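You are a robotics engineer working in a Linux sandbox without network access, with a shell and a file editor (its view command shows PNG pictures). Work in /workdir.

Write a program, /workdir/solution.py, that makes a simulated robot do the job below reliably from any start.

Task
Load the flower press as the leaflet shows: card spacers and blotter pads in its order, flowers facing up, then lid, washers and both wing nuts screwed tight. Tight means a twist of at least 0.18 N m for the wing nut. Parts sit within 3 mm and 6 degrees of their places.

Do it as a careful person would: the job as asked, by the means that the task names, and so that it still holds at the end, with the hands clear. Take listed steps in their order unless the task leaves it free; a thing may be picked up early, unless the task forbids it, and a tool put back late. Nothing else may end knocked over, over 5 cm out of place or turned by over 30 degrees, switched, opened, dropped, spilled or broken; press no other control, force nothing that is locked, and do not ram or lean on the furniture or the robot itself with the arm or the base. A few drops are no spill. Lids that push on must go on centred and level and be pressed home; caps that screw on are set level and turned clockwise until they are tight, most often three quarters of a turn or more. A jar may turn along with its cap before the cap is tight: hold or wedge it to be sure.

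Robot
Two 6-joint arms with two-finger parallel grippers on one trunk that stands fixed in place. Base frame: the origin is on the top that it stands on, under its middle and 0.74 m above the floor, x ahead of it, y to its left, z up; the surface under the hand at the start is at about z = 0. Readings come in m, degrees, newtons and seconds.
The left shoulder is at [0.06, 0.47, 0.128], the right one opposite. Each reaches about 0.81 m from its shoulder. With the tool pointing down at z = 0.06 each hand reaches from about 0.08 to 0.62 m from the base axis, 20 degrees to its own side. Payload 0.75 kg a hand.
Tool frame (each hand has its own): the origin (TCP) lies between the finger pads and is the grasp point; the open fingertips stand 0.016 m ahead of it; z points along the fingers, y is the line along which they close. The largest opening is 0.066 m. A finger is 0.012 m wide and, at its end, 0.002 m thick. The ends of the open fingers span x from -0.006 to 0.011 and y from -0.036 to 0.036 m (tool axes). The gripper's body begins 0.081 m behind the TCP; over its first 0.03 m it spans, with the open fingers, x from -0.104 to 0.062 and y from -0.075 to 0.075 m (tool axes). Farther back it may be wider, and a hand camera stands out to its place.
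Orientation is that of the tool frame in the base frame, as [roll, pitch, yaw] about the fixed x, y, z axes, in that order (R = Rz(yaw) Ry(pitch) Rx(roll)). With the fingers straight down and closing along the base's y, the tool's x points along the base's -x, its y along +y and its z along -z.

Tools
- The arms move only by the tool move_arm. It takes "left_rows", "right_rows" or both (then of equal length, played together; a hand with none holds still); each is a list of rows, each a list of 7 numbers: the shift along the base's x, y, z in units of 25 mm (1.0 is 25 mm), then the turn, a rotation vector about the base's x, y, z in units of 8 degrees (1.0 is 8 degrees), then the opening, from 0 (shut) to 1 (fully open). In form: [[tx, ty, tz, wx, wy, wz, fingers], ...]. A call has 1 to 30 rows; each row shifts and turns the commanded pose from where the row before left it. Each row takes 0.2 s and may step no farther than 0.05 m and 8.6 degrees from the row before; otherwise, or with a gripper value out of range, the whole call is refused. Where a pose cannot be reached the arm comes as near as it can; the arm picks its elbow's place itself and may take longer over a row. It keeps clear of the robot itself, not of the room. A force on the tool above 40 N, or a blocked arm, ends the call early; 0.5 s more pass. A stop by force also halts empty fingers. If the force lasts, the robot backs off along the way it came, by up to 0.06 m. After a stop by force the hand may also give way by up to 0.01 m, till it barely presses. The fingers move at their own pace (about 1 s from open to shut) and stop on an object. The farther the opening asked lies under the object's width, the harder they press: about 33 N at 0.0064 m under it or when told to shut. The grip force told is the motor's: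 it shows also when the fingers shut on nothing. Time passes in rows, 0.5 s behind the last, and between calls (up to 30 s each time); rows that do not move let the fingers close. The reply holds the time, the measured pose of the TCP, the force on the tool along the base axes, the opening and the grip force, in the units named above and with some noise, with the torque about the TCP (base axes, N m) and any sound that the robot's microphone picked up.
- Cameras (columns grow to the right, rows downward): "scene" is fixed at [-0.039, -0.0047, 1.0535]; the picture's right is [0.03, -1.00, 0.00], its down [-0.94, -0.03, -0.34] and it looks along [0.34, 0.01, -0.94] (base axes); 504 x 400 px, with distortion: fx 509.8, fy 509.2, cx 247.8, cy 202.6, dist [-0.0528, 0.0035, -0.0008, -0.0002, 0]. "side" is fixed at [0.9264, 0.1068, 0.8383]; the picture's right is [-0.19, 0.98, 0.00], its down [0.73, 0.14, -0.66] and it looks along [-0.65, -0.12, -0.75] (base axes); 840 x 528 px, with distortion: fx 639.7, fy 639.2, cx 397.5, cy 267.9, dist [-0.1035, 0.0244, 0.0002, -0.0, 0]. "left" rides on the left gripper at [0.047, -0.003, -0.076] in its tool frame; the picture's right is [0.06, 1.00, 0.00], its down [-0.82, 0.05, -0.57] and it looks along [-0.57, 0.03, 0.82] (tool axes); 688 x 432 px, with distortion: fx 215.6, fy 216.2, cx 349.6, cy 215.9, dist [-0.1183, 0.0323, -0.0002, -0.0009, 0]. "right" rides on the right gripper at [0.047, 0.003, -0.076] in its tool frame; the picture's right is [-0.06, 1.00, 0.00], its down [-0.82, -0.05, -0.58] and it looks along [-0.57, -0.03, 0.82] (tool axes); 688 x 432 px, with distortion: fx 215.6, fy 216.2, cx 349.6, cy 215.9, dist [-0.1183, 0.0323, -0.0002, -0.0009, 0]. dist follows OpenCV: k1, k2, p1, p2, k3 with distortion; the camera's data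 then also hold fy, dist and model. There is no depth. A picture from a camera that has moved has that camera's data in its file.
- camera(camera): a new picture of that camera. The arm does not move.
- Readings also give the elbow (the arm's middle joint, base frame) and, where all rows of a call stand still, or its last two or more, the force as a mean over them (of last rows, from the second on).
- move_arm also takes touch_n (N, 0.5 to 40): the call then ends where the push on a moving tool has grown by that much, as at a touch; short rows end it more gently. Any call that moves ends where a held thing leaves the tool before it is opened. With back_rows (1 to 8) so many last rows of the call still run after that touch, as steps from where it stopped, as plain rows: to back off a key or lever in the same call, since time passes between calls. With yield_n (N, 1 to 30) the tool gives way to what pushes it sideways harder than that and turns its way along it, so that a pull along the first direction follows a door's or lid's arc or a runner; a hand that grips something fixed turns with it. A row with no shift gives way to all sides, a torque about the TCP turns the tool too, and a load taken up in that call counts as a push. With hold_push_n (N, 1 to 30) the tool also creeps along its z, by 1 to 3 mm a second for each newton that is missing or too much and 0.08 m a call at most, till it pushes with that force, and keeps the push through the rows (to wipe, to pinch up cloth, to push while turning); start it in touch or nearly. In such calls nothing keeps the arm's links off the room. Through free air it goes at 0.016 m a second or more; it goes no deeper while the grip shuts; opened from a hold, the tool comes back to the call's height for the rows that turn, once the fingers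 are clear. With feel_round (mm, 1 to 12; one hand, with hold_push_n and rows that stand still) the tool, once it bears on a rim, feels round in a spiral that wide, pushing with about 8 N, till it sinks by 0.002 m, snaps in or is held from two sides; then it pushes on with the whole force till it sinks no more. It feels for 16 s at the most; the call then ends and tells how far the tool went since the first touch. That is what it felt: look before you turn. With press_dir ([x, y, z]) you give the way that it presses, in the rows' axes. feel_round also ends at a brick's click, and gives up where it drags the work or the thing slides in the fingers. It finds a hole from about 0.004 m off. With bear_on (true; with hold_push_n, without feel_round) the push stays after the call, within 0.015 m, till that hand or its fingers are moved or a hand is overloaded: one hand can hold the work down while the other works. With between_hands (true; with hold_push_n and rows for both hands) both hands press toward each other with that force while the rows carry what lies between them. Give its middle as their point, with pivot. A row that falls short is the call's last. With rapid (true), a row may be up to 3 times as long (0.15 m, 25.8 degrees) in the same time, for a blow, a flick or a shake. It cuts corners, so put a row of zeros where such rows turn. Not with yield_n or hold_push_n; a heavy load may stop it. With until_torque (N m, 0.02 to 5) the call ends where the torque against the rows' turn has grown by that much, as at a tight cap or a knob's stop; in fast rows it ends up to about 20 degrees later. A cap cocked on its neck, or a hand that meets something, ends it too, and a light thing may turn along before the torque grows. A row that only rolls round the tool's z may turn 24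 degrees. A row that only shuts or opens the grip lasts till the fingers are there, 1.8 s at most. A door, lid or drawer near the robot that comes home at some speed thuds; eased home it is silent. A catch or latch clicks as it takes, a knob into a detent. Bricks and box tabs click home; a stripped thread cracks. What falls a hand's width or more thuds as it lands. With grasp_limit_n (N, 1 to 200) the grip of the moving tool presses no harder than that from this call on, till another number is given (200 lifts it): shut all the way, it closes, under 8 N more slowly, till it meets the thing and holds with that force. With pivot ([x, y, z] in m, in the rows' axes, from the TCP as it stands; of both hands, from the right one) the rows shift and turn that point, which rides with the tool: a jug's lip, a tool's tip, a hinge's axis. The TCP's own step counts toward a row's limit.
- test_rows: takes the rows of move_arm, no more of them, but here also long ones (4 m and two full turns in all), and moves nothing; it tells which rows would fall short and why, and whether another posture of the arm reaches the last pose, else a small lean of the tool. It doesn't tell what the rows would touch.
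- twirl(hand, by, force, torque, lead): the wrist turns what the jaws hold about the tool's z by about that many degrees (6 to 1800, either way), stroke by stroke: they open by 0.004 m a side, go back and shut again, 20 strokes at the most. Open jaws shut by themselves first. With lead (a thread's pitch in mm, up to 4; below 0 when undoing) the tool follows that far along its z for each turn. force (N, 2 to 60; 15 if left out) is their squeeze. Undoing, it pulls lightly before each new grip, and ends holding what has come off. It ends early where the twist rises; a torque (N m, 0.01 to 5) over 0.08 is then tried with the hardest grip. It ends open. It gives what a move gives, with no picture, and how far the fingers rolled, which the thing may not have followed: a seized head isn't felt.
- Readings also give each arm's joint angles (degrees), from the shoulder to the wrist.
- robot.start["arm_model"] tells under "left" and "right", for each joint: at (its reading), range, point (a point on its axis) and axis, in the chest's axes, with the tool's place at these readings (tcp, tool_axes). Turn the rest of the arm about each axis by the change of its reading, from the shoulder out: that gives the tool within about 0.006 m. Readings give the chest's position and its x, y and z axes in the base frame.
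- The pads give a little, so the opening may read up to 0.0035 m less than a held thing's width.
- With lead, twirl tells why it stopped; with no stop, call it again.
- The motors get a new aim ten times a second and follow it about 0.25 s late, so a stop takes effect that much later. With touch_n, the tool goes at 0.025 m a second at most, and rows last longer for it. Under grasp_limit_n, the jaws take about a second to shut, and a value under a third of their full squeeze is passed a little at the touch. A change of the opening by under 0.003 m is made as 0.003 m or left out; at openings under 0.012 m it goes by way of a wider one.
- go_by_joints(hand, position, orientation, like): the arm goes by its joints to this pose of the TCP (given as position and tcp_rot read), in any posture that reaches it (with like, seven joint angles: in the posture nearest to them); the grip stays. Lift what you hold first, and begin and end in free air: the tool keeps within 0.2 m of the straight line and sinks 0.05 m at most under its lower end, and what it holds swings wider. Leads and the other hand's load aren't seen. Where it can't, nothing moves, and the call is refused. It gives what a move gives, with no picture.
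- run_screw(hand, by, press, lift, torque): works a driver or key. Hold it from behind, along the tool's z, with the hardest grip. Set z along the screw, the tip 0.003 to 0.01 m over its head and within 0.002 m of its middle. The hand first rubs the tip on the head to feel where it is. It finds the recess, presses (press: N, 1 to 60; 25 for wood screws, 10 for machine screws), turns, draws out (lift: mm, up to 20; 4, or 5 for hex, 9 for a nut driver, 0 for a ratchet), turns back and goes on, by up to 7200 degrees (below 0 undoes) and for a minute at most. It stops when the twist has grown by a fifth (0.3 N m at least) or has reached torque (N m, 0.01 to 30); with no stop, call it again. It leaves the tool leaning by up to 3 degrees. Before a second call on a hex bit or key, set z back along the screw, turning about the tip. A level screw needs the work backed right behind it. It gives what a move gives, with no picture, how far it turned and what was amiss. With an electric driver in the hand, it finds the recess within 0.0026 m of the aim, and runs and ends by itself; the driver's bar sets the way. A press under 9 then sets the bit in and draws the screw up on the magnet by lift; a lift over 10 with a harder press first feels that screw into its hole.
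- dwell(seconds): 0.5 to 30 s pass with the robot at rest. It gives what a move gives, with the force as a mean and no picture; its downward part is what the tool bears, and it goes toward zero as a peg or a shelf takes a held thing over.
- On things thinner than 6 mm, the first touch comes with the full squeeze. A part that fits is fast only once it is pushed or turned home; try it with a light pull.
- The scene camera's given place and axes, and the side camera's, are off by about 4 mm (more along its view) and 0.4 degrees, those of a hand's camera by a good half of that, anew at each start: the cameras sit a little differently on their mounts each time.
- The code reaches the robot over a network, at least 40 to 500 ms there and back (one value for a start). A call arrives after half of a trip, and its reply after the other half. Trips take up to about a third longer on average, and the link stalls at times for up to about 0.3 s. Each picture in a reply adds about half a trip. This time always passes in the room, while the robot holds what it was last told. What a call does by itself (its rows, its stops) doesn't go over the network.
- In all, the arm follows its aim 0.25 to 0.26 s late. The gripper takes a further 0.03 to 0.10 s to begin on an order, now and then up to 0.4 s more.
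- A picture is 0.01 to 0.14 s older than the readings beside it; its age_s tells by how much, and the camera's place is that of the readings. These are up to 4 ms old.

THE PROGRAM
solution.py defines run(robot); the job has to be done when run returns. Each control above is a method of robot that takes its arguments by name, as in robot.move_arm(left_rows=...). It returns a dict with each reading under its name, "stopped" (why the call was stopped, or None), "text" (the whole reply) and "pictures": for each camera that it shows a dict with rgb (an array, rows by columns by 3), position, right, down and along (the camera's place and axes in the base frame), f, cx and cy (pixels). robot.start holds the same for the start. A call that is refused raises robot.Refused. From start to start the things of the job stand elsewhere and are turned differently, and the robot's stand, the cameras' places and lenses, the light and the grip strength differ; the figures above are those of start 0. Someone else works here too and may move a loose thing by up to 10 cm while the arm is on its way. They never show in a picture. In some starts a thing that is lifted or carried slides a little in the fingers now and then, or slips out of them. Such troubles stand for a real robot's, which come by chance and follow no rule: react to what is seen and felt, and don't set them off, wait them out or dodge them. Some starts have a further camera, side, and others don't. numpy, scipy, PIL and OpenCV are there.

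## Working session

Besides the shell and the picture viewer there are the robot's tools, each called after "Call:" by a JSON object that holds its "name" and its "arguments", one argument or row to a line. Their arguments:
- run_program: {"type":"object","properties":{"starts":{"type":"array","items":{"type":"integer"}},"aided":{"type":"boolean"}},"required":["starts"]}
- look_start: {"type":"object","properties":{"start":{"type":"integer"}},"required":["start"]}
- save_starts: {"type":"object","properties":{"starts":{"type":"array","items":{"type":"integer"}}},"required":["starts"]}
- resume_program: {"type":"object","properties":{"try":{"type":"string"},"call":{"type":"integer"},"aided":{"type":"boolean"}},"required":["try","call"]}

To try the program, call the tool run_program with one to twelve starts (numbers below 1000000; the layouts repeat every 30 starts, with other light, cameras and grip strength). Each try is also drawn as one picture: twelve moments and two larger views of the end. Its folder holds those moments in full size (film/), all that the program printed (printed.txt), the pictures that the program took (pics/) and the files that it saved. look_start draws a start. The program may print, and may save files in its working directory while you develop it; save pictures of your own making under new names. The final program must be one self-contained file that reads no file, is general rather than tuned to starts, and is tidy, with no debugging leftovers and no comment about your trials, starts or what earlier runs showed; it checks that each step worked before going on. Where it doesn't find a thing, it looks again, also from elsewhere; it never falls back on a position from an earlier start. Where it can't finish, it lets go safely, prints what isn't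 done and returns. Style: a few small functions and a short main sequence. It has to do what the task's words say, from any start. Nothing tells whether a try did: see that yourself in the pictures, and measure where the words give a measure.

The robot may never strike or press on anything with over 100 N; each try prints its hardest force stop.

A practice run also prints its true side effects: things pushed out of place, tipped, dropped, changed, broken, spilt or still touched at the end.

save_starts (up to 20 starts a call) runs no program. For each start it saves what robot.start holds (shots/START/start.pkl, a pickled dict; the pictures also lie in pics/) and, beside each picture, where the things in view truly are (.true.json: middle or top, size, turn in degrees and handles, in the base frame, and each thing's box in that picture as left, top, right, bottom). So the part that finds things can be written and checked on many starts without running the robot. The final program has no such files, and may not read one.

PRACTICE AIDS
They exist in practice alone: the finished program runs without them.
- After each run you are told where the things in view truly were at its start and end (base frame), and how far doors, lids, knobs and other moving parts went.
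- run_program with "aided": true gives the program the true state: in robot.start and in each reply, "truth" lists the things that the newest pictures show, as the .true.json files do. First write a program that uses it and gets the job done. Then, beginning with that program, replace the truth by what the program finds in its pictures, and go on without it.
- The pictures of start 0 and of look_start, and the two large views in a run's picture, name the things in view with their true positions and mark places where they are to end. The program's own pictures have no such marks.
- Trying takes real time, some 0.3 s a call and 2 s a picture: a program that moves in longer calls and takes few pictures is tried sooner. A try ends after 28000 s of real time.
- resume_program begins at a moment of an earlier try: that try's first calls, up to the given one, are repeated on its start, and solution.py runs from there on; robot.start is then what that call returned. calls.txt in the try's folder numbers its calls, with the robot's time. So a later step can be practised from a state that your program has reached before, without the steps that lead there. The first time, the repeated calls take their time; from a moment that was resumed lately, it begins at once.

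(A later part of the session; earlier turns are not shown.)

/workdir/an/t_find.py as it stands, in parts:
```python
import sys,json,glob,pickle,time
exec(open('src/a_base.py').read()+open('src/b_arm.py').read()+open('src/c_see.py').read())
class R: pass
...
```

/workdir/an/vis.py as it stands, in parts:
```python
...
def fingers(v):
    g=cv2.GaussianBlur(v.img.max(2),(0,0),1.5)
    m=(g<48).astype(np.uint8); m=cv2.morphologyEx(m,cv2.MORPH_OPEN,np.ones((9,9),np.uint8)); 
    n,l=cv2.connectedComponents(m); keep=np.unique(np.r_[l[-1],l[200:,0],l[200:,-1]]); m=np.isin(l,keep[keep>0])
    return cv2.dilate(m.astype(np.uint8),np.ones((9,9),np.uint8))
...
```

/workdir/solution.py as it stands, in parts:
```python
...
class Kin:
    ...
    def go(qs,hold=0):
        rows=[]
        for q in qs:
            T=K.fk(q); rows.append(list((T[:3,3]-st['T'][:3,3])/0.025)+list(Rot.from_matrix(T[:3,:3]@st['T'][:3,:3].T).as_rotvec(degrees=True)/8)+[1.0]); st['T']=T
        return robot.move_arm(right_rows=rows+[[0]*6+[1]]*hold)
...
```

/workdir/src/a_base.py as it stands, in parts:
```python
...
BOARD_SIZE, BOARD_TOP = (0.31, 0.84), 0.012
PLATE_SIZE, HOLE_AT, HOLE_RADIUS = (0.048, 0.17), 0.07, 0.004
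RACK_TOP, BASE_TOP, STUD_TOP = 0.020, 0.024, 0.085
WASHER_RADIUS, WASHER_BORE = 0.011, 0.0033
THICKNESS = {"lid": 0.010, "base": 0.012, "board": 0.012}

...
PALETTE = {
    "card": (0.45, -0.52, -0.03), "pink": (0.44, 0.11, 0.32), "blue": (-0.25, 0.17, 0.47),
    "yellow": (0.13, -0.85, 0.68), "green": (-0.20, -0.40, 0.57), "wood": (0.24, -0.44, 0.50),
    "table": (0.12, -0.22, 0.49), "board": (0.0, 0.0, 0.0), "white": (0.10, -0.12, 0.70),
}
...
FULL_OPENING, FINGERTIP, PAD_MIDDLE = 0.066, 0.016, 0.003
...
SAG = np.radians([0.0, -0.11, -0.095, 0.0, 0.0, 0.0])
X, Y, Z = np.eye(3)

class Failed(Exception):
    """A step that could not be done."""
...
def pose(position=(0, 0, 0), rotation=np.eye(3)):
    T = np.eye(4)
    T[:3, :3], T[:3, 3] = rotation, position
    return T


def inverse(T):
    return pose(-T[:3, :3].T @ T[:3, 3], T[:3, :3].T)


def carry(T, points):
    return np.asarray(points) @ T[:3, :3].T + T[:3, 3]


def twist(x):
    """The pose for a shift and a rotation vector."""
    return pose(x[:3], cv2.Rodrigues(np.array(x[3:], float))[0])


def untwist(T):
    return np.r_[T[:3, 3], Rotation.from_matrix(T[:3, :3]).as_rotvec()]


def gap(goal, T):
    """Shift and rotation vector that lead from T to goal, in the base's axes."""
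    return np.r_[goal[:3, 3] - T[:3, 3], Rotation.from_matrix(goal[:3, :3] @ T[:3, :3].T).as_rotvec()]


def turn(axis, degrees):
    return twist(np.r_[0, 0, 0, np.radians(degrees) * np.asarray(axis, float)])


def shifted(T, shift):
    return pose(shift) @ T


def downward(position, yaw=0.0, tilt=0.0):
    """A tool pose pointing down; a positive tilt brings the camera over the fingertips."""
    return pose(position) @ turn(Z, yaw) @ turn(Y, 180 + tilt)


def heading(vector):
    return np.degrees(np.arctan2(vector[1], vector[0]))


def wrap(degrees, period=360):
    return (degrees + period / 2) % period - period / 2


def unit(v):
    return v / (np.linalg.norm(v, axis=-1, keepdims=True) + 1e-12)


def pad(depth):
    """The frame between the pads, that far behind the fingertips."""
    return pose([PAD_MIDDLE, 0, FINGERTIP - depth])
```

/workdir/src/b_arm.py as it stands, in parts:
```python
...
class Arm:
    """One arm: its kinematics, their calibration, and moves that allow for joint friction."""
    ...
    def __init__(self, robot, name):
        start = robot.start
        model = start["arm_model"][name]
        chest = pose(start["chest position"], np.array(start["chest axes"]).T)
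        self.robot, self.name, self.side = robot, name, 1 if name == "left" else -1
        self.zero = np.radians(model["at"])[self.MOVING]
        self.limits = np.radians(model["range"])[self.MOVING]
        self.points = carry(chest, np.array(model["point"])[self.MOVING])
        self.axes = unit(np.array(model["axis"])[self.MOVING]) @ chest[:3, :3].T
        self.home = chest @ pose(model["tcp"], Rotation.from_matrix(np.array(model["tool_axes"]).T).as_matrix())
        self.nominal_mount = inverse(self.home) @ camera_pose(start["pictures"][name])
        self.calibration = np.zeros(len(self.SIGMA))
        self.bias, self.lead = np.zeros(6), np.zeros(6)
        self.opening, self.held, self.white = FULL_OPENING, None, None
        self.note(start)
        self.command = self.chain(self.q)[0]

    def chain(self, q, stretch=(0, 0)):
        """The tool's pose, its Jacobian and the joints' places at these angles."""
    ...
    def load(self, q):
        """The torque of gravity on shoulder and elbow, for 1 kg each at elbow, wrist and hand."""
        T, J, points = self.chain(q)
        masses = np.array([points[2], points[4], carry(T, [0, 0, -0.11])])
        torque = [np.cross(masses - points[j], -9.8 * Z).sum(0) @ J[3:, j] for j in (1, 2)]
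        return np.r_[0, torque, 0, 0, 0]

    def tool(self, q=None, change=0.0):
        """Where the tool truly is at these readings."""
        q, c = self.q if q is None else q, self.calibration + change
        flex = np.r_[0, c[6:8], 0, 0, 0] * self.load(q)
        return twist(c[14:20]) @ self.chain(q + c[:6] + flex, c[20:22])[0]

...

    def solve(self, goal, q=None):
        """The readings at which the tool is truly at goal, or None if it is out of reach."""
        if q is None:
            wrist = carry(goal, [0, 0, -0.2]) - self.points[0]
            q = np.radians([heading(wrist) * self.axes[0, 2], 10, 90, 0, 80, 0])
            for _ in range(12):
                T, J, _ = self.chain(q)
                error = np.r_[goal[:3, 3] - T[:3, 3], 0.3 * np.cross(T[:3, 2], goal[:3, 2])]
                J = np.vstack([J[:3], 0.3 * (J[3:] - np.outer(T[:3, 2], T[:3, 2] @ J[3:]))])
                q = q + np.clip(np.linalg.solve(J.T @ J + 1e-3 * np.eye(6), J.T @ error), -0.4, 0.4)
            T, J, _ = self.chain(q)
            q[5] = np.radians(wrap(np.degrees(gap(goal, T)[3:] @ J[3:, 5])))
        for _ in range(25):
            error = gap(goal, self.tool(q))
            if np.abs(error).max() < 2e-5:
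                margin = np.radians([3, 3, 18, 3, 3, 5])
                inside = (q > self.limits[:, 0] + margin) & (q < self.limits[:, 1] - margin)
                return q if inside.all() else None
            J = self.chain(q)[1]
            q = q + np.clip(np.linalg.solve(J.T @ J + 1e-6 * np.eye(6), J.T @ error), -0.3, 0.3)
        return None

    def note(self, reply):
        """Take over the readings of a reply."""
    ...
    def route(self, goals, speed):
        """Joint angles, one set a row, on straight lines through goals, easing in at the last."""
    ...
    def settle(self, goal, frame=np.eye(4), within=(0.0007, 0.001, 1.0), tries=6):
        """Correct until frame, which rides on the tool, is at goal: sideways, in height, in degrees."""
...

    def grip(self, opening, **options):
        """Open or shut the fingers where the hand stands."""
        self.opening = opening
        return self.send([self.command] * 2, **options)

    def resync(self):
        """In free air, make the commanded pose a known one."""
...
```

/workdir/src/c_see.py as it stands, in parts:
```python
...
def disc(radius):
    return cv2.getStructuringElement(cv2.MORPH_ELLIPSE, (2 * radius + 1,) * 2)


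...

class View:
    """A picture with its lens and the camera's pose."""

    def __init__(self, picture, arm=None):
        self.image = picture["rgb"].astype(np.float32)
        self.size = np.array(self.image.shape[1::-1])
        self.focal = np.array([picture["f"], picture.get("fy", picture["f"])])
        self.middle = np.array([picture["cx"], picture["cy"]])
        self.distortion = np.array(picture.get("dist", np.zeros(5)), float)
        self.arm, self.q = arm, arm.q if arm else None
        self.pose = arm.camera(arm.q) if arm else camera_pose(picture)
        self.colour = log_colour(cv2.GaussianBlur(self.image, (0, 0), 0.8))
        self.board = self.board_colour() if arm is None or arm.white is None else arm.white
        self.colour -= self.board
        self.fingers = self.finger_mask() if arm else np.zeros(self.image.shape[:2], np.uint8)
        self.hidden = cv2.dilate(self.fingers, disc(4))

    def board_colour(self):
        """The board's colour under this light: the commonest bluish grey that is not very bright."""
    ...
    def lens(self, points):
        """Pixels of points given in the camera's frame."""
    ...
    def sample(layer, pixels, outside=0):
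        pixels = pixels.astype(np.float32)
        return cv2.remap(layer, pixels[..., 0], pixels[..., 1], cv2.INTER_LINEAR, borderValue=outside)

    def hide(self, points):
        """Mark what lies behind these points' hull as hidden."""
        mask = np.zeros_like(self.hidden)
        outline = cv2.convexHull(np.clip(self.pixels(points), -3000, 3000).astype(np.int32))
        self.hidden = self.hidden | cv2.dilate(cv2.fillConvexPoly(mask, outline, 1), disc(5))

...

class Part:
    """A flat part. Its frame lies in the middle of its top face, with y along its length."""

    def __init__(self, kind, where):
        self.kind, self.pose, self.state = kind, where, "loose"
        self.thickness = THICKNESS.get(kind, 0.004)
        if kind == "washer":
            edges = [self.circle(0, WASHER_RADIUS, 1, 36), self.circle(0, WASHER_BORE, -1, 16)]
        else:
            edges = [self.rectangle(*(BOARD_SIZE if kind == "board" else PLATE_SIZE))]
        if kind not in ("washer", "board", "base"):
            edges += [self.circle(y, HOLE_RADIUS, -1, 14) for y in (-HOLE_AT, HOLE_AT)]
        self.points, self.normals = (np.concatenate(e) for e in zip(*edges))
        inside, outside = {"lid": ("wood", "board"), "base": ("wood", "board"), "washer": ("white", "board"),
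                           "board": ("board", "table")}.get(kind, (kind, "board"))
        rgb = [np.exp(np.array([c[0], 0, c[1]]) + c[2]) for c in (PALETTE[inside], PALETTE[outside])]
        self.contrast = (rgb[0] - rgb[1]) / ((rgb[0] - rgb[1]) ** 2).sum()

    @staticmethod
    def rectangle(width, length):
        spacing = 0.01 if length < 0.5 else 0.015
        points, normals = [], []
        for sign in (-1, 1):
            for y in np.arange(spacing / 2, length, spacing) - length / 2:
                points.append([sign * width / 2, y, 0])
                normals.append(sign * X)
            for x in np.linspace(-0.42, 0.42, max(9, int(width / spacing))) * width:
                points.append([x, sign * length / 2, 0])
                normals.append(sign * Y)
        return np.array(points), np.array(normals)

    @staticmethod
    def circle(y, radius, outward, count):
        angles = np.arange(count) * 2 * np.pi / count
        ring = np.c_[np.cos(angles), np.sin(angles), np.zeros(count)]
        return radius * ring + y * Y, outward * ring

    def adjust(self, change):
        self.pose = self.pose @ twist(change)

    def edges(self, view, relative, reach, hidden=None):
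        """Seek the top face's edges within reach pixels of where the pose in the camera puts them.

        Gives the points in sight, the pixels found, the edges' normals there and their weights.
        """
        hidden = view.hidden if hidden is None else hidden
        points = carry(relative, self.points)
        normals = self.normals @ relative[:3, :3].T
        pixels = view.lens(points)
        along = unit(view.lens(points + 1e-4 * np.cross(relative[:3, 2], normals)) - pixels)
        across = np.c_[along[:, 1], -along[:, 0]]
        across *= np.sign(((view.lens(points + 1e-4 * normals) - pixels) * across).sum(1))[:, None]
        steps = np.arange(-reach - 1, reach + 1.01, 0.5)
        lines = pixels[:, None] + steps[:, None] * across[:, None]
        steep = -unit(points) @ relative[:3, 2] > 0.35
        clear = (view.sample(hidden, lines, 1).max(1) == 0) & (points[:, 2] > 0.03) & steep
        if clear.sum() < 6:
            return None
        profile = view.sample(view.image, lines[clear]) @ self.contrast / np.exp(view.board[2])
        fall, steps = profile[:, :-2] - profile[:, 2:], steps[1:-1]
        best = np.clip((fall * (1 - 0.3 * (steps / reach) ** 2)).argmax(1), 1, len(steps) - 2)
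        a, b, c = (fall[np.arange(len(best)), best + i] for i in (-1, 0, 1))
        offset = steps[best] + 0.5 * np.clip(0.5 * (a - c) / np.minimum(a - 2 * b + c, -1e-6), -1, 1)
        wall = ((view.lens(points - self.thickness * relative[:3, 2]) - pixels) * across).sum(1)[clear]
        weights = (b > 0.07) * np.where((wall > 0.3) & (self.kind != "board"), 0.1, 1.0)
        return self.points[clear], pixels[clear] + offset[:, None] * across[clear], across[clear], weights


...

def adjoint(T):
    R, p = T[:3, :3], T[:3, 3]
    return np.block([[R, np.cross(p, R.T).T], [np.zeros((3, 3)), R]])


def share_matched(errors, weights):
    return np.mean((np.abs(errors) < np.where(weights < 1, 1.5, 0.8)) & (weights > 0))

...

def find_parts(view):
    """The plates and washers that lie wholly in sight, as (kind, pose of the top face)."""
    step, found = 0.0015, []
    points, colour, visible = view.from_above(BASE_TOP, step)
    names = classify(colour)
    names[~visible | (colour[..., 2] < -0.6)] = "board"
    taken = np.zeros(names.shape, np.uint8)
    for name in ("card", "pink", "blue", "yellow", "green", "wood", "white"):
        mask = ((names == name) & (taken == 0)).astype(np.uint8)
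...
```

```bash
cd /workdir; python3 - <<'E'
import re
s=open('src/b_arm.py').read()
a=s.index("    def tool(self, q=None, change=0.0):"); b=s.index("    def solve(self, goal")
s=s[:a]+'''    def tool(self, q=None):
        """Where the tool truly is at these readings."""
        q, c = self.q if q is None else q, self.calibration
        flex = np.r_[0, c[6:8], 0, 0, 0] * self.load(q)
        return twist(c[14:20]) @ self.chain(q + c[:6] + flex, c[20:22])[0]

    def mount(self):
        return self.nominal_mount @ twist(self.calibration[8:14])

    def camera(self, q=None):
        return self.tool(q) @ self.mount()

    def camera_slopes(self, q):
        """The twist of the camera, in the base frame, for a change of each calibration value."""
        _, J, points = self.chain(q + self.calibration[:6])
        joints = np.vstack([np.cross(points, J[3:].T).T, J[3:]])
        links = np.vstack([unit(points[[2, 4]] - points[[1, 2]]).T, np.zeros((3, 2))])
        return np.hstack([joints, (joints * self.load(q))[:, 1:3], adjoint(self.camera(q)), np.eye(6), links])

'''+s[b:]
open('src/b_arm.py','w').write(s)

s=open('src/a_base.py').read()
s=s.replace('''def turn(axis, degrees):''','''def adjoint(T):
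    """Turns a small twist in the frame T into one in the frame that T is given in."""
    R, p = T[:3, :3], T[:3, 3]
    return np.block([[R, np.cross(p, R.T).T], [np.zeros((3, 3)), R]])


def turn(axis, degrees):''')
open('src/a_base.py','w').write(s)

s=open('src/c_see.py').read()
a=s.index("class Part:"); b=s.index("def find_parts(view):")
s=s[:a]+'''class Part:
    """A flat part. Its frame lies in the middle of its top face, with y along its length."""

    def __init__(self, kind, where, height=None):
        self.kind, self.pose, self.height = kind, where, height
        self.thickness = THICKNESS.get(kind, 0.004)
        self.colour = {"lid": "wood", "base": "wood", "washer": "white"}.get(kind, kind)
        if kind == "washer":
            edges = [self.circle(0, WASHER_RADIUS, 1, 36), self.circle(0, WASHER_BORE, -1, 12)]
        else:
            edges = [self.rectangle(*(BOARD_SIZE if kind == "board" else PLATE_SIZE))]
        if kind not in ("washer", "board", "base"):
            edges += [self.circle(y, HOLE_RADIUS, -1, 12) for y in (-HOLE_AT, HOLE_AT)]
        self.points, self.normals = (np.concatenate(e) for e in zip(*edges))

    @staticmethod
    def rectangle(width, length):
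        spacing = 0.008 if length < 0.5 else 0.015
        points, normals = [], []
        for sign in (-1, 1):
            for y in np.arange(spacing / 2, length, spacing) - length / 2:
                points.append([sign * width / 2, y, 0])
                normals.append(sign * X)
            for x in np.linspace(-0.42, 0.42, max(9, int(width / spacing))) * width:
                points.append([x, sign * length / 2, 0])
                normals.append(sign * Y)
        return np.array(points), np.array(normals)

    @staticmethod
    def circle(y, radius, outward, count):
        angles = np.arange(count) * 2 * np.pi / count
        ring = np.c_[np.cos(angles), np.sin(angles), np.zeros(count)]
        return radius * ring + y * Y, outward * ring

    def outline(self, relative):
        """Points on the edges and their outward normals, and the way down the side walls."""
        return self.points, self.normals, -self.thickness * Z


class Sighting:
    """A part's pose in the camera's frame, fitted to the edges near a first guess."""

    FLOOR = np.diag(np.r_[[1e-4] * 3, [1e-3] * 3] ** 2)

    def __init__(self, view, part, guess, spread, reaches=(8, 5, 3, 2)):
        self.part, self.relative, self.good, self.in_sight = part, guess, False, 0.0
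        change, prior = np.zeros(7), np.r_[spread, 0.25] ** -2.0
        for reach in reaches:
            found = self.seek_edges(view, reach)
            if found is None:
                return
            for _ in range(4):
                errors, slopes = self.errors(view, *found[:3])
                errors = errors + change[6]
                weights = found[3] / (1 + (errors / (0.2 * reach)) ** 2) / 0.35 ** 2
                H = slopes.T @ (slopes * weights[:, None]) + np.diag(prior)
                change -= np.linalg.solve(H, slopes.T @ (weights * errors) + change * prior)
                self.relative = guess @ twist(change[:6])
        H = H[:6, :6] - np.diag(prior[:6]) - np.outer(H[:6, 6], H[6, :6]) / H[6, 6]
        self.information = np.linalg.solve(np.eye(6) + H @ self.FLOOR, H)
        sharp = found[3] != 0.05
        self.matched = np.mean((np.abs(errors) < 0.8)[sharp] & (found[3][sharp] > 0)) if sharp.sum() > 7 else 0.0
        inner = carry(self.relative, part.points - 0.003 * part.normals)[self.clear]
        self.coloured = np.mean(ALIKE[part.colour](view.sample(view.colour, view.lens(inner)[None])[0]))
        self.good = self.matched > 0.6 and self.coloured > 0.6 and self.in_sight > 0.3
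        self.found, self.residuals = found, errors

    def seek_edges(self, view, reach):
        """The edge points in sight, the pixels where they are found, the normals there, and weights."""
        part, relative = self.part, self.relative
        points, normals = carry(relative, part.points), part.normals @ relative[:3, :3].T
        pixels = view.lens(points)
        along = unit(view.lens(points + 1e-4 * np.cross(relative[:3, 2], normals)) - pixels)
        across = np.c_[along[:, 1], -along[:, 0]]
        across *= np.sign(((view.lens(points + 1e-4 * normals) - pixels) * across).sum(1))[:, None]
        steps = np.arange(-reach - 1.5, reach + 1.51, 0.5)
        lines = pixels[:, None] + steps[:, None] * across[:, None]
        steep = -unit(points) @ relative[:3, 2] > 0.4
        clear = (view.sample(view.hidden, lines, 1).max(1) == 0) & (points[:, 2] > 0.03) & steep
        self.clear, self.in_sight = clear, clear.mean()
        if clear.sum() < 10:
            return None
        profile = view.sample(view.image, lines[clear]) / linear_colour(view.board)
        foreign = np.linalg.norm(profile - linear_colour(PALETTE[part.colour]), axis=2)
        fall = np.linalg.norm(profile[:, 1:-3] - profile[:, 3:-1], axis=2)
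        steps = steps[2:-2]
        score = fall * (foreign[:, 4:] > foreign[:, :-4]) * (1 - 0.3 * (steps / reach) ** 2)
        best = np.clip(score.argmax(1), 1, len(steps) - 2)
        a, b, c = (fall[np.arange(len(best)), best + i] for i in (-1, 0, 1))
        offset = steps[best] + 0.5 * np.clip(0.5 * (a - c) / np.minimum(a - 2 * b + c, -1e-6), -1, 1)
        wall = ((view.lens(points - part.thickness * relative[:3, 2]) - pixels) * across).sum(1)[clear]
        weights = np.where(wall > 0.3, 0.05, score.max(1) > 0.06)
        return part.points[clear], pixels[clear] + offset[:, None] * across[clear], across[clear], weights

    def errors(self, view, points, pixels, across):
        """The edges' distances (pixels) from the model, with their slopes for a twist and for blur."""
        points = carry(self.relative, points)
        here = view.lens(points)
        slopes = np.stack([((view.lens(points + 1e-5 * e) - here) * across).sum(1) / 1e-5 for e in np.eye(3)], 1)
        slopes = np.c_[slopes, np.cross(points, slopes)] @ adjoint(self.relative)
        return ((here - pixels) * across).sum(1), np.c_[slopes, np.ones(len(points))]


'''+s[b:]
s=s.replace('''    def outline(self, relative):
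        """Points on the edges and their outward normals, and the way down the side walls."""
        return self.points, self.normals, -self.thickness * Z

''','')
s=s.replace("self.coloured = np.mean(ALIKE[part.colour](view.sample(view.colour, view.lens(inner)[None])[0]))",
"hues = view.sample(view.colour, view.lens(inner)[None])[0] - PALETTE[part.colour]\n        self.coloured = np.mean(np.linalg.norm(hues * [1, 1, 0.2], axis=1) < 0.19)")
s=s.replace('''class View:''','''def linear_colour(colour):
    return np.exp(np.array([colour[0], 0, colour[1]]) + colour[2])


class View:''')
open('src/c_see.py','w').write(s)
E
cat > src/d_world.py <<'E'

# ---------------------------------------------------------------- the world

class World:
    """The parts' places and the arms' calibration, adjusted together to all sightings."""

    JITTER = np.r_[[2e-4] * 3, [6e-4] * 3]

    def __init__(self, robot):
        self.robot = robot
        self.arms = [Arm(robot, "left"), Arm(robot, "right")]
        self.marks = []     # each part in each place where it has been seen
        self.present = []   # those that are still there and not covered
        self.stack = []     # what has been put on the studs
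        self.shots = []
        self.adjust(1)

    def of_kind(self, kind):
        return [part for part in self.present if part.kind == kind]

    def loose(self, kind):
        return [part for part in self.of_kind(kind) if part not in self.stack]

    def add(self, part):
        self.marks.append(part)
        self.present.append(part)
        return part

    def forget(self, part):
        self.present = [other for other in self.present if other is not part]

    def columns(self, thing):
        """Where an arm's or a part's values lie among all unknowns."""
        size = len(Arm.SIGMA)
        if thing in self.arms:
            return size * self.arms.index(thing) + np.arange(size)
        return 2 * size + 6 * self.marks.index(thing) + np.arange(6)

    def slopes(self, arm, camera, moves, part):
        """How the part's pose in the camera changes with the unknowns, and with a jitter of the camera."""
        A = np.zeros((6, 2 * len(Arm.SIGMA) + 6 * len(self.marks)))
        back = -adjoint(inverse(part.pose))
        A[:, self.columns(arm)], A[:, self.columns(part)] = back @ moves, np.eye(6)
        return A, back @ adjoint(camera)

    def priors(self):
        """Normal equations for what is known beforehand: small errors, level parts, their heights."""
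        sigma = np.r_[np.tile(Arm.SIGMA, 2), np.tile([0.05] * 3 + [0.3] * 3, len(self.marks))]
        H, g = np.diag(sigma ** -2.0), np.zeros(len(sigma))
        for arm in self.arms:
            g[self.columns(arm)] = arm.calibration / Arm.SIGMA ** 2
        for part in self.marks:
            if part.height is not None:
                up, at = part.pose[2, :3], self.columns(part)
                A = np.zeros((3, 6))
                A[0, :3], A[1:, 3:] = up, np.cross(np.eye(3), up)[:2]
                scale = np.array([3e-4, 4e-3, 4e-3])
                errors = np.r_[part.pose[2, 3] - part.height, up[:2]] / scale
                A, weight = A / scale[:, None], 1 / (1 + errors @ errors / 30)
                H[np.ix_(at, at)] += weight * A.T @ A
                g[at] += weight * A.T @ errors
        return H, g

    def adjust(self, rounds=2):
        """Least squares over all pictures so far."""
        for _ in range(rounds):
            H, g = self.priors()
            for arm, q, sightings in self.shots:
                camera, moves = arm.camera(q), arm.camera_slopes(q)
                own, cross, pull = np.diag(self.JITTER ** -2.0), np.zeros((6, len(g))), np.zeros(6)
                for seen in sightings:
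                    A, B = self.slopes(arm, camera, moves, seen.part)
                    error = untwist(inverse(camera @ seen.relative) @ seen.part.pose)
                    W = seen.information / (1 + seen.misfit / 30)
                    at = np.flatnonzero(A.any(0))
                    H[np.ix_(at, at)] += A[:, at].T @ W @ A[:, at]
                    g += A.T @ (W @ error)
                    own, cross, pull = own + B.T @ W @ B, cross + B.T @ W @ A, pull + B.T @ W @ error
                    seen.last = A, B, error
                H -= cross.T @ np.linalg.solve(own, cross)
                g -= cross.T @ np.linalg.solve(own, pull)
                for seen in sightings:
                    seen.last += (own, cross, pull)
            self.covariance = np.linalg.inv(H)
            step = -self.covariance @ g
            for arm in self.arms:
                arm.calibration = arm.calibration + step[self.columns(arm)]
            for part in self.marks:
                part.pose = part.pose @ twist(step[self.columns(part)])
            for seen in (seen for shot in self.shots for seen in shot[2]):
                A, B, error, own, cross, pull = seen.last
                error = error + A @ step - B @ np.linalg.solve(own, pull + cross @ step)
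                seen.misfit, seen.last = error @ seen.information @ error, None

    def doubt(self, view, part):
        """The covariance of the part's pose in this view."""
        A, B = self.slopes(view.arm, view.pose, view.arm.camera_slopes(view.q), part)
        return A @ self.covariance @ A.T + (B * self.JITTER ** 2) @ B.T

    def surprise(self, view, seen, part):
        """How ill a sighting fits the part's known place, as a chi-square."""
        error, H = untwist(inverse(view.pose @ seen.relative) @ part.pose), seen.information
        return error @ np.linalg.solve(np.eye(6) + H @ self.doubt(view, part), H @ error)

    def take_in(self, view, sightings):
        """Add sightings to the newest shot and adjust everything."""
        for seen in sightings:
            seen.misfit, seen.found = 0.0, None
            view.seen[seen.part] = seen
        if sightings:
            self.shots[-1][2].extend(sightings)
            self.adjust()
            view.pose = view.arm.camera(view.q)

    def track(self, view):
        """Sight the known parts where they are expected."""
        sightings = []
        for part in self.present:
            if part not in view.seen:
                doubt = np.sqrt(np.diag(self.doubt(view, part)))
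                spread = doubt + np.r_[[0.001] * 3, [0.005] * 3]
                reaches = (8, 5, 3, 2) if doubt[:2].max() > 0.001 else (4, 2, 2)
                seen = Sighting(view, part, inverse(view.pose) @ part.pose, spread, reaches)
                if seen.good and self.surprise(view, seen, part) < 60:
                    sightings.append(seen)
                elif seen.in_sight > 0.6:
                    view.missed.append(part)
        self.take_in(view, sightings)

    def discover(self, view):
        """Sight the parts wherever they lie; one of a kind goes first, for it cannot be mistaken."""
        spread = np.r_[0.006, 0.006, 0.01, 0.06, 0.06, 0.06]
        candidates = [Sighting(view, Part(kind, T, T[2, 3]), inverse(view.pose) @ T, spread, (8, 5, 3, 2, 2))
                      for kind, T in find_parts(view)]
        for seen in sorted((s for s in candidates if s.good), key=lambda s: STOCK[s.part.kind]):
            new, known = seen.part, self.of_kind(seen.part.kind)
            new.pose = view.pose @ seen.relative
            if any(np.linalg.norm(new.pose[:2, 3] - part.pose[:2, 3]) < 0.015 for part in [*view.seen, *self.stack]
                   if part.kind != "board"):
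                continue
            known = [part for part in known if part not in view.seen]
            fitting = min(known, key=lambda part: self.surprise(view, seen, part), default=None)
            if fitting and self.surprise(view, seen, fitting) < 100:
                seen.part = fitting
            else:
                self.make_room(view, new)
                self.add(new)
            self.take_in(view, [seen])

    def make_room(self, view, new):
        """Forget the part that the new one must be, if it was moved."""
        known = [part for part in self.loose(new.kind) if part not in view.seen]
        nearest = min(known, key=lambda part: np.linalg.norm(part.pose[:3, 3] - new.pose[:3, 3]), default=None)
        if nearest and (STOCK[new.kind] == 1 or np.linalg.norm(nearest.pose[:2, 3] - new.pose[:2, 3]) < 0.03):
            self.forget(nearest)

    def look(self, arm, search=False):
        """Take a picture with this arm's camera and learn from it."""
        arm.rest()
        view = View(self.robot.camera(camera=arm.name)["pictures"][arm.name], arm)
        self.shots.append((arm, arm.q, []))
        if arm.held:
            view.in_hand = arm.held.measure(view)
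        if search:
            self.discover(view)
        self.track(view)
        return view
E
cat >> src/a_base.py <<'E'
E
python3 - <<'E'
s=open('/workdir/src/a_base.py').read()
s=s.replace('''THICKNESS = {''','''STOCK = {"base": 1, "lid": 1, "pink": 1, "blue": 1, "yellow": 1, "green": 1, "washer": 2, "card": 5}
THICKNESS = {''')
open('/workdir/src/a_base.py','w').write(s)
s=open('/workdir/src/c_see.py').read()
s=s.replace("        self.hidden = cv2.dilate(self.fingers, disc(4))\n","        self.hidden = cv2.dilate(self.fingers, disc(4))\n        self.seen, self.missed, self.in_hand = {}, [], None\n")
open('/workdir/src/c_see.py','w').write(s)
s=open('/workdir/src/b_arm.py').read()
s=s.replace('''    def grip(self, opening''','''    def rest(self):
        """Wait till the arm stands still."""
        for _ in range(4):
            before = self.q
            self.note(self.robot.dwell(seconds=0.5))
            if np.abs(self.q - before).max() < np.radians(0.25):
                return

    def grip(self, opening''')
open('/workdir/src/b_arm.py','w').write(s)
E
python3 -c "
import pickle
L=pickle.load(open('/workdir/runs/005_start0/log.pkl','rb'))
for l in L[:6]: print(l['kind'], list(l['r'].keys())[:30])
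print(L[2]['r'].get('pictures'))
"; cat runs/005_start0/pics/001_right.json; ls runs/005_start0/pics | tail -3; sed -n 1,60p runs/005_start0/solution.py
```

```text
start ['stopped', 'text', 'time', 'left_position', 'left_tcp_rot', 'left_force', 'left_torque', 'left_width', 'left_gripper_force', 'left_joint angles', 'left_elbow', 'right_position', 'right_tcp_rot', 'right_force', 'right_torque', 'right_width', 'right_gripper_force', 'right_joint angles', 'right_elbow', 'chest position', 'chest axes', 'truth', 'pictures', 'arm_model']
move ['stopped', 'text', 'time', 'left_position', 'left_tcp_rot', 'left_force', 'left_mean force', 'left_torque', 'left_width', 'left_gripper_force', 'left_joint angles', 'left_elbow', 'right_position', 'right_tcp_rot', 'right_force', 'right_mean force', 'right_torque', 'right_width', 'right_gripper_force', 'right_joint angles', 'right_elbow', "left joints allow a turn about the tool's z of", 'chest position', 'chest axes', 'truth', 'pictures']
move ['stopped', 'text', 'time', 'left_position', 'left_tcp_rot', 'left_force', 'left_mean force', 'left_torque', 'left_width', 'left_gripper_force', 'left_joint angles', 'left_elbow', 'right_position', 'right_tcp_rot', 'right_force', 'right_mean force', 'right_torque', 'right_width', 'right_gripper_force', 'right_joint angles', 'right_elbow', "right joints allow a turn about the tool's z of", 'chest position', 'chest axes', 'truth', 'pictures']
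shot ['stopped', 'text', 'taken', 'truth', 'pictures']
move ['stopped', 'text', 'time', 'left_position', 'left_tcp_rot', 'left_force', 'left_mean force', 'left_torque', 'left_width', 'left_gripper_force', 'left_joint angles', 'left_elbow', 'right_position', 'right_tcp_rot', 'right_force', 'right_mean force', 'right_torque', 'right_width', 'right_gripper_force', 'right_joint angles', 'right_elbow', "right joints allow a turn about the tool's z of", 'chest position', 'chest axes', 'truth', 'pictures']
shot ['stopped', 'text', 'taken', 'truth', 'pictures']
{}
123_right.png
126_right.json
126_right.png
import numpy as np, pickle, time
from scipy.spatial.transform import Rotation as Rot
LOG=[]
def pose(r,h): return np.array(r[h+'_position']), Rot.from_euler('xyz',r[h+'_tcp_rot'],degrees=True)
def down(yaw,tilt=0): return Rot.from_euler('xyz',[180,0,180+yaw],degrees=True)*Rot.from_euler('y',tilt,degrees=True)
def run(robot):
    r=robot.start
    cmd={h:pose(r,h) for h in('left','right')}
    LOG.append(dict(kind='start',r={k:v for k,v in r.items()}))
    def go(h,p,R,g=1.0,hold=2):
        p0,R0=cmd[h]; d=np.array(p)-p0; w=(R*R0.inv()).as_rotvec(degrees=True)
        n=int(max(np.ceil(np.linalg.norm(d)/0.03),np.ceil(np.linalg.norm(w)/8),1))
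        rows=[list(d/n/0.025)+list(w/n/8)+[g]]*n+[[0]*6+[g]]*hold
        r=robot.move_arm(**{h+'_rows':[list(map(float,x)) for x in rows]})
        cmd[h]=(np.array(p),R)
        LOG.append(dict(kind='move',h=h,p=np.array(p),R=R.as_matrix(),r=r))
        return r
    def shot(c):
        r=robot.camera(camera=c); LOG.append(dict(kind='shot',h=c,r=r)); return r
    b=np.array([t for t in r['truth'] if t['name']=='press base'][0]['centre']); b[2]=0
    rng=np.random.default_rng(1)
    go('left',[0.25,0.40,0.2],down(0))
    print(robot.test_rows(right_rows=[[0,0,0,0,0,0,1]])['text'])
    c=b+[0,-0.02,0.125]
    for R0 in (down(-90,20),):
        go('right',c+[0,-0.05,0.05],down(-45,10)); shot('right')
        go('right',c,R0); shot('right')
        for i in range(36):
            s=0.012 if i<20 else 0.02
            go('right',c+rng.uniform(-1,1,3)*[s,s,0.012],Rot.from_rotvec(rng.uniform(-1,1,3)*(1.5 if i<20 else 4),degrees=True)*R0,hold=1); shot('right')
        r=robot.dwell(seconds=3); LOG.append(dict(kind='dwell',r=r)); shot('right')
    for dp,y,t in [([0.05,-0.1,0.14],-90,0),([0.0,-0.28,0.12],-90,20),([0.1,-0.28,0.10],-90,0),([0.05,-0.28,0.15],-45,10),([0,-0.2,0.15],0,0),([-0.05,-0.2,0.15],45,0),([0,-0.1,0.15],90,0),([0,-0.06,0.15],90,20),([0,-0.28,0.15],90,10),([-0.05,-0.05,0.12],0,0),([-0.05,-0.05,0.12],0,-20),([-0.05,-0.1,0.12],0,20)]:
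        go('right',b+dp,down(y,t)); shot('right')
    for g in (0.75,0.5,0.25,0.0):
        go('right',*cmd['right'],g=g,hold=5); shot('right')
    pickle.dump(LOG,open('log.pkl','wb'))cat: runs/005_start0/pics/001_right.json: No such file or directory
```

```bash
cd /workdir; cat > src/e_plates.py <<'E'

# ---------------------------------------------------------------- finding things

def park(arm):
    """Lift the hand and take it over its own side of the board."""
    T = arm.tool()
    rise = [shifted(T, (TRAVEL - T[2, 3]) * Z)] if T[2, 3] < TRAVEL - 0.02 else []
    arm.go(*rise, downward([0.27, 0.36 * arm.side, 0.20], 45 * arm.side, 10), speed=0.22)


def take_turn(world, arm):
    """Get the other hand out of the way."""
    for other in world.arms:
        if other is not arm and other.tool()[1, 3] * other.side < 0.28:
            park(other)


def survey(world, arm, lookouts):
    """Look over the arm's half of the board from several places."""
    take_turn(world, arm)
    for x, y, z, yaw, tilt in lookouts:
        arm.go(downward([x, y * arm.side, z], yaw * arm.side, tilt), speed=0.22)
        world.look(arm, search=True)


def nearest_arm(world, point):
    return min(world.arms, key=lambda arm: np.linalg.norm(arm.points[0, :2] - point[:2]))


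# ---------------------------------------------------------------- plates and washers

class Held:
    """A part between the fingers, with its pose in the camera's frame."""

    def __init__(self, arm, part):
        self.arm, self.part = arm, Part(part.kind, None)
        self.relative = inverse(arm.camera()) @ part.pose

    def frame(self):
        return self.arm.mount() @ self.relative

    def pose(self):
        return self.arm.camera() @ self.relative

    def measure(self, view):
        """Find the part anew, also if it has slid or swung; whether it was found."""
        spread = np.r_[[0.003] * 3, [0.08, 0.03, 0.03]]
        slips = [np.zeros(6)] + [np.r_[0, y, 0, swing, 0, 0] for y in (0, -0.007, 0.007) for swing in (0, -0.15, 0.15)]
        best = None
        for slip in slips:
            seen = Sighting(view, self.part, self.relative @ twist(slip), spread, (10, 6, 3, 2, 2))
            if seen.good and (best is None or seen.matched > best.matched):
                best = seen
                if best.matched > 0.9:
                    break
        if best:
            self.relative = best.relative
        self.seen = best
        corners = np.r_[self.part.points, self.part.points - self.part.thickness * Z]
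        view.hide(carry(view.pose @ self.relative, corners))
        return best is not None


def plate_grasp(arm, part, target):
    """The tool's pose on a plate, leaning as little as the reach allows."""
    yaw = wrap(heading(part.pose[:3, 0]), 180) + 90 * arm.side
    middle = carry(part.pose, [0, 0, -min(part.thickness / 2, 0.004)])
    for tilt in (20, 26, 32):
        T = downward(middle, yaw, tilt)
        T = shifted(T, 0.008 * unit(T[:3, 0] * [1, 1, 0])) @ inverse(pad(0.0035))
        if arm.solve(shifted(T, 0.07 * Z)) is not None:
            return T
    raise Failed(f"the {part.kind} is out of reach")


def pick(world, arm, part, grasp, width):
    """Take a part where it lies; False if it is not there or did not stay in the fingers."""
    take_turn(world, arm)
    travel(arm, shifted(grasp(), 0.05 * Z), opening=min(FULL_OPENING, width + 0.018))
    if part not in world.look(arm).seen:
        return False
    arm.go(shifted(grasp(), 0.014 * Z), speed=0.08)
    if part not in world.look(arm).seen:
        return False
    arm.settle(grasp(), within=(0.0012, 0.0008, 1.0))
    arm.grip(0.0, grasp_limit_n=SQUEEZE)
    arm.rest()
    log("gripped", part.kind, arm.width, arm.squeeze, gap(grasp(), arm.tool()) * 1e3)
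    arm.held = Held(arm, part)
    world.forget(part)
    arm.go(shifted(arm.tool(), 0.02 * Z), speed=0.06, learn=0)
    return abs(arm.width - width) < 0.006


def travel(arm, goal, **options):
    """Go to goal by way of a height that clears the studs."""
    T, way = arm.tool(), []
    if np.linalg.norm(T[:2, 3] - goal[:2, 3]) > 0.02:
        way = [shifted(P, (TRAVEL - P[2, 3]) * Z) for P in (T, goal) if P[2, 3] < TRAVEL - 0.005]
    arm.go(*way, goal, **options)


def thread(world, arm, place, clearance):
    """Lower the held part over the studs to place(), the pose that its top face is to have."""
    held = arm.held

    def above(height):
        T = place()
        T[2, 3] = height + held.part.thickness
        return T

    travel(arm, above(STUD_TOP + 0.02) @ inverse(held.frame()))
    for attempt in range(5):
        view = world.look(arm)
        if not view.in_hand:
            return False
        log("held", untwist(held.frame()) * 1e3, held.seen.matched)
        arm.go(above(STUD_TOP + 0.009) @ inverse(held.frame()), speed=0.05)
        ok = arm.settle(above(STUD_TOP + 0.003), held.frame(), within=(clearance, 0.0015, 0.3))
        log("aligned", ok, gap(above(STUD_TOP + 0.003), held.pose()) * 1e3)
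        arm.go(above(STUD_TOP - 0.007) @ inverse(held.frame()), speed=0.025, learn=0)
        if not world.look(arm).in_hand:
            return False
        ends = carry(held.pose(), held.part.points)[:, 2] - held.part.thickness
        log("entered", gap(above(STUD_TOP - 0.007), held.pose()) * 1e3)
        if ends.max() < STUD_TOP - 0.003:
            stop = arm.go(shifted(place(), 0.002 * Z) @ inverse(held.frame()), speed=0.05, learn=0)
            log("down", stop, gap(place(), held.pose()) * 1e3, arm.force)
            return True
        arm.go(above(STUD_TOP + 0.015) @ inverse(held.frame()), speed=0.05)
    return False


def let_go(arm, opening):
    arm.grip(opening)
    arm.held = None
    arm.go(shifted(arm.tool(), 0.012 * Z), shifted(arm.tool(), (TRAVEL - arm.tool()[2, 3]) * Z), speed=0.1, learn=0)


def stack_plate(world, kind):
    base = world.stack[0]
    height = world.stack[-1].height + THICKNESS.get(kind, 0.004)
    part = min(world.loose(kind), key=lambda p: -p.pose[1, 3] * world.last_side)
    arm = nearest_arm(world, part.pose[:3, 3])
    world.last_side = arm.side

    def place():
        return pose([*base.pose[:2, 3], height]) @ turn(Z, heading(base.pose[:3, 0]))

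    if not pick(world, arm, part, lambda: plate_grasp(arm, part, place()), PLATE_SIZE[0]):
        raise Failed("pick")
    if not thread(world, arm, place, 0.0005):
        raise Failed("thread")
    let_go(arm, FULL_OPENING)
    world.forget(world.stack[-1])
    world.stack.append(world.add(Part(kind, place(), height)))
    view = world.look(arm)
    log("placed", kind, world.stack[-1] in view.seen, gap(world.stack[-1].pose, place()) * 1e3)
E
python3 - <<'E'
s=open('/workdir/src/a_base.py').read()
s=s.replace('''X, Y, Z = np.eye(3)''','''SQUEEZE, TRAVEL = 12, 0.13
X, Y, Z = np.eye(3)

ORDER = ["card", "pink", "card", "blue", "card", "yellow", "card", "green", "card", "lid"]
# Where a hand looks from: x, y towards its own side, z, yaw towards the middle, tilt.
LOOKOUTS = [(0.30, 0.20, 0.20, 0, 15), (0.33, 0.28, 0.17, -50, 10), (0.36, 0.26, 0.15, 90, 20),
            (0.27, 0.05, 0.16, 20, 5), (0.36, 0.06, 0.15, 90, 25)]''')
open('/workdir/src/a_base.py','w').write(s)
E
mkdir -p dev; cat > dev/common.py <<'E'

# ---- development only
import pickle, time, base64, zlib, traceback
np.set_printoptions(precision=2, suppress=True, linewidth=200)
NOW = {"t": 0.0, "truth": {}, "n": 0}
def log(*a):
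    print("[%d %.0f]" % (NOW["n"], NOW["t"]), *[("%.4g" % x if isinstance(x, float) else x) for x in a])
class Spy:
    def __init__(self, robot):
        self.robot, self.start, self.Refused, self.calls = robot, robot.start, robot.Refused, []
        NOW["truth"] = robot.start.get("truth")
    def __getattr__(self, name):
        def call(**k):
            r = getattr(self.robot, name)(**k)
            NOW["n"] += 1
            NOW["t"] = r.get("time", NOW["t"])
            if r.get("truth"): NOW["truth"] = r["truth"]
            if r["stopped"]: log("STOP", name, r["stopped"])
            for key in r:
                if "sound" in key or "heard" in key: log("SOUND", r[key])
            NOW["reply"] = r
            self.calls.append((name, k, {a: b for a, b in r.items() if a != "pictures"}))
            return r
        return call
def truth(name):
    return [t for t in NOW["truth"] or [] if t["name"] == name]
def compare(world):
    out = []
    for p in world.present:
        c = carry(p.pose, [0, 0, -p.thickness / 2])
        ts = [t for t in NOW["all"] if t["name"] != "flower press board"]
        t = min(ts, key=lambda t: np.linalg.norm(np.array(t["centre"][:2]) - c[:2]))
        out.append("%s%s" % (p.kind[:2], np.round((c - t["centre"]) * 1e3, 1)[:2]))
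    log(len(out), " ".join(out))
def checkpoint(world, name):
    robots = world.robot
    world.robot = None
    for a in world.arms: a.robot = None
    classes = lambda o: o
    try:
        open("state_%s_%d.pkl" % (name, NOW["n"]), "wb").write(zlib.compress(pickle.dumps(flatten(world))))
    finally:
        world.robot = robots
        for a in world.arms: a.robot = robots
def flatten(o, memo=None):
    memo = {} if memo is None else memo
    if type(o).__module__ not in ("builtins", "numpy") and hasattr(o, "__dict__") and not isinstance(o, np.ndarray):
        if id(o) not in memo:
            memo[id(o)] = d = {"__c": type(o).__name__}
            d.update({k: flatten(v, memo) for k, v in o.__dict__.items() if k not in ("found", "residuals", "covariance")})
        return memo[id(o)]
    if isinstance(o, (list, tuple)): return type(o)(flatten(x, memo) for x in o)
    return o
def inflate(o, memo=None):
    memo = {} if memo is None else memo
    if isinstance(o, dict) and "__c" in o:
        if id(o) not in memo:
            c = globals()[o["__c"]]
            memo[id(o)] = x = c.__new__(c)
            x.__dict__.update({k: inflate(v, memo) for k, v in o.items() if k != "__c"})
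        return memo[id(o)]
    if isinstance(o, (list, tuple)): return type(o)(inflate(x, memo) for x in o)
    return o
def restore(robot):
    world = inflate(pickle.loads(zlib.decompress(base64.b64decode(STATE))))
    world.robot = robot
    for a in world.arms: a.robot = robot
    world.adjust(1)
    NOW["n"] = STATE_N
    return world
_look = World.look
def look(self, arm, search=False, **k):
    t = time.process_time()
    view = _look(self, arm, search, **k)
    NOW.setdefault("views", []).append((NOW["n"], arm.name, view.q, view.pose, view.board))
    if VERBOSE: log("look", arm.name, " ".join("%s:%.2f/%.0f" % (p.kind[:2], s.matched, s.misfit) for p, s in view.seen.items()), "missed", [p.kind for p in view.missed], "%.1fs" % (time.process_time() - t))
    return view
World.look = look
VERBOSE = True
def run(robot):
    robot = Spy(robot)
    NOW["all"] = NOW["truth"]
    try:
        main(robot)
    except Exception:
        print(traceback.format_exc())
    pickle.dump((robot.calls, NOW.get("views"), {k: v for k, v in robot.start.items() if k != "pictures"}), open("calls.pkl", "wb"))
E
cat > dev/t1.py <<'E'
def main(robot):
    world = World(robot)
    for arm in world.arms:
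        arm.resync()
    for arm in world.arms:
        survey(world, arm, LOOKOUTS)
        compare(world)
        log(arm.calibration * 1e3)
    world.stack = world.of_kind("base"); world.stack[0].height = BASE_TOP
    world.last_side = -1
    checkpoint(world, "survey")
    for kind in ORDER[:4]:
        stack_plate(world, kind)
        checkpoint(world, kind)
E
cat > build.py <<'E'
import sys, glob, base64, re
s = "".join(open(f).read() for f in sorted(glob.glob("/workdir/src/*.py")))
if len(sys.argv) > 1:
    s += open("/workdir/dev/common.py").read() + "\n" + open(sys.argv[1]).read()
if len(sys.argv) > 2:
    s += "\nSTATE = %r\nSTATE_N = %s\n" % (base64.b64encode(open(sys.argv[2], "rb").read()).decode(), re.findall(r"(\d+)\.pkl", sys.argv[2])[0])
compile(s, "solution.py", "exec")
open("/workdir/solution.py", "w").write(s)
E
python3 build.py dev/t1.py
cat > an/offline.py <<'E'
import pickle,sys,json,glob,time
exec(open('solution.py').read())
class R: pass
d=pickle.load(open('shots/0/start.pkl','rb')); r=R(); r.start=d
w=World(r)
a=w.arms[1]
print(downward([0,0,0],-90,20)[:3,:3], (Rotation.from_euler('xyz',[180,0,90],degrees=True)*Rotation.from_euler('y',20,degrees=True)).as_matrix())
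for arm in w.arms:
  for x,y,z,yaw,tilt in LOOKOUTS:
    q=arm.solve(downward([x,y*arm.side,z],yaw*arm.side,tilt)); print(None if q is None else np.degrees(q))
t=time.time(); p=a.route([downward([.3,-.2,.2],0,15)],.2); print(len(p),time.time()-t)
# replay
L=pickle.load(open(sys.argv[1]+'/log.pkl','rb'))
r.start=L[0]['r']; w=World(r); a=w.arms[1]; NOW['all']=r.start['truth']; a.rest=lambda:None
shots=[]
for i,l in enumerate(L):
    if l['kind']=='shot': shots.append((L[i-1]['r'],l['r']))
for m,s in shots[-16:-4]+shots[:3]:
    a.note(m); r.camera=lambda camera:s
    w.look(a,search=True); compare(w)
print(a.calibration*1e3)
E
python3 an/offline.py runs/005_start0
```

```text
[[-0.    1.   -0.  ]
 [ 0.94  0.    0.34]
 [ 0.34  0.   -0.94]] [[ 0.    1.    0.  ]
 [ 0.94 -0.    0.34]
 [ 0.34  0.   -0.94]]
[42.78  7.53 87.2  10.21 96.33 42.88]
[ 36.55   1.92  99.45  -2.33  88.4  -13.23]
[ 25.25  -2.54 110.55  20.07  64.56 107.7 ]
[61.33 23.1  71.04  4.99 86.64 80.96]
[ 47.33  17.99  84.33  19.31  60.17 130.21]
[42.81  7.56 87.15 10.22 96.34 42.91]
[ 36.57   1.93  99.43  -2.32  88.42 -13.22]
[ 25.29  -2.53 110.51  20.07  64.57 107.74]
[61.35 23.15 70.96  4.99 86.67 80.98]
[ 47.36  18.03  84.25  19.3   60.2  130.24]
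7 0.015480279922485352
[0 0] look right pi:1.00/4 wa:1.00/0 ca:0.89/1 missed [] 0.3s
[0 0] 3 pi[-14.4  -1.2] wa[-4.9 -1.3] ca[-13.1   0.5]
[0 0] look right ca:1.00/0 pi:1.00/0 missed [] 0.2s
[0 0] 3 pi[-3.8  0.6] wa[-4.1  0.5] ca[-3.8  0.5]
[0 0] look right pi:0.98/0 ca:1.00/0 missed [] 0.2s
[0 0] 3 pi[-5.6 -1.1] wa[-4.8 -0.9] ca[-5.6 -0.7]
[0 0] look right wa:1.00/3 ca:0.86/28 ca:1.00/0 pi:1.00/6 missed [] 0.3s
[0 0] 4 pi[-8.2 -2.1] wa[-7.2 -2.2] ca[-8.2 -1.3] ca[-8.1 -1.6]
[0 0] look right ba:0.97/1 wa:1.00/1 ca:1.00/4 ca:0.99/1 pi:1.00/1 missed [] 0.3s
[0 0] 5 pi[-4.1 -1.3] wa[-3.7 -1.2] ca[-4.1 -1. ] ca[-3.8 -0.8] ba[-3.3  0.6]
[0 0] look right ye:0.98/0 wa:1.00/1 ca:1.00/0 pi:1.00/2 ca:1.00/1 ba:0.88/2 missed [] 0.3s
[0 0] 6 pi[-4.3 -1.3] wa[-3.8 -1.2] ca[-4.2 -1. ] ca[-4.1 -0.7] ba[-3.2  0.6] ye[-3.6 -1.8]
[0 0] look right ba:0.98/2 wa:1.00/0 wa:1.00/8 ye:1.00/1 missed [] 0.4s
[0 0] 7 pi[-4.2 -0.8] wa[-4.  -0.7] ca[-4.2 -0.5] ca[-4.1 -0.4] ba[-3.7  0.5] ye[-3.7 -1. ] wa[-3.2 -1.3]
[0 0] look right ba:0.98/1 wa:1.00/1 wa:1.00/1 pi:1.00/0 ca:1.00/0 ca:1.00/0 ye:1.00/0 missed [] 0.4s
[0 0] 7 pi[-4.1 -0.9] wa[-3.9 -0.8] ca[-4.1 -0.7] ca[-4.  -0.6] ba[-3.7 -0.5] ye[-3.6 -0.9] wa[-3.4 -1.3]
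[0 0] look right wa:1.00/0 ca:1.00/1 pi:1.00/1 ca:1.00/1 ba:0.98/2 ye:1.00/0 wa:0.96/0 missed [] 0.4s
[0 0] 7 pi[-4.  -0.9] wa[-3.7 -0.9] ca[-4.  -0.8] ca[-3.9 -0.6] ba[-3.5 -0.4] ye[-3.4 -0.9] wa[-3.  -1.1]
[0 0] look right wa:1.00/0 ca:0.96/1 ca:0.94/0 ba:1.00/1 ye:1.00/0 missed [] 0.3s
[0 0] 7 pi[-3.8 -0.7] wa[-3.5 -0.6] ca[-3.8 -0.5] ca[-3.7 -0.3] ba[-3.2 -0.2] ye[-3.1 -0.7] wa[-2.8 -0.9]
[0 0] look right ca:0.86/1 ca:0.95/1 ba:0.97/0 ye:0.97/0 missed [] 0.3s
[0 0] 7 pi[-3.7 -0.6] wa[-3.4 -0.5] ca[-3.7 -0.4] ca[-3.7 -0.3] ba[-3.2 -0.1] ye[-3.1 -0.5] wa[-2.8 -0.7]
[0 0] look right wa:1.00/1 ca:0.97/3 ba:0.89/0 ye:1.00/1 missed [] 0.4s
[0 0] 7 pi[-3.7 -0.6] wa[-3.4 -0.5] ca[-3.7 -0.4] ca[-3.7 -0.2] ba[-3.1 -0.1] ye[-3.  -0.6] wa[-2.6 -0.8]
[0 0] look right pi:0.98/1 ba:0.98/1 wa:1.00/4 wa:1.00/1 ca:0.86/42 ye:1.00/0 missed [] 0.6s
[0 0] 8 pi[-3.9 -0.5] wa[-3.6 -0.4] ca[-3.9 -0.3] ca[-3.8 -0.2] ba[-3.4 -0.2] ye[-3.3 -0.5] wa[-3.1 -0.7] ca[-2.7 -0.3]
[0 0] look right ba:0.97/2 wa:1.00/3 pi:1.00/1 ca:1.00/1 ca:0.95/0 ye:1.00/0 ca:0.92/0 missed [] 0.4s
[0 0] 8 pi[-3.8 -0.7] wa[-3.4 -0.6] ca[-3.8 -0.5] ca[-3.8 -0.4] ba[-3.2 -0.4] ye[-3.1 -0.7] wa[-2.8 -0.9] ca[-2.5 -0.7]
[0 0] look right ba:0.97/2 wa:1.00/1 pi:1.00/0 ca:1.00/1 ca:0.93/0 ye:1.00/1 ca:0.96/1 missed [] 0.5s
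[0 0] 8 pi[-3.8 -0.8] wa[-3.4 -0.7] ca[-3.9 -0.5] ca[-3.8 -0.4] ba[-3.  -0.4] ye[-3.  -0.7] wa[-2.6 -1. ] ca[-2.5 -0.7]
[ -0.4   -1.59   0.19  -6.92  27.64 -63.46  -0.17  -0.4   -0.91  -0.57  -0.31   0.88   0.16  -0.33   0.     0.    -0.87  -0.65   4.23  -0.     0.17  -0.09]
```

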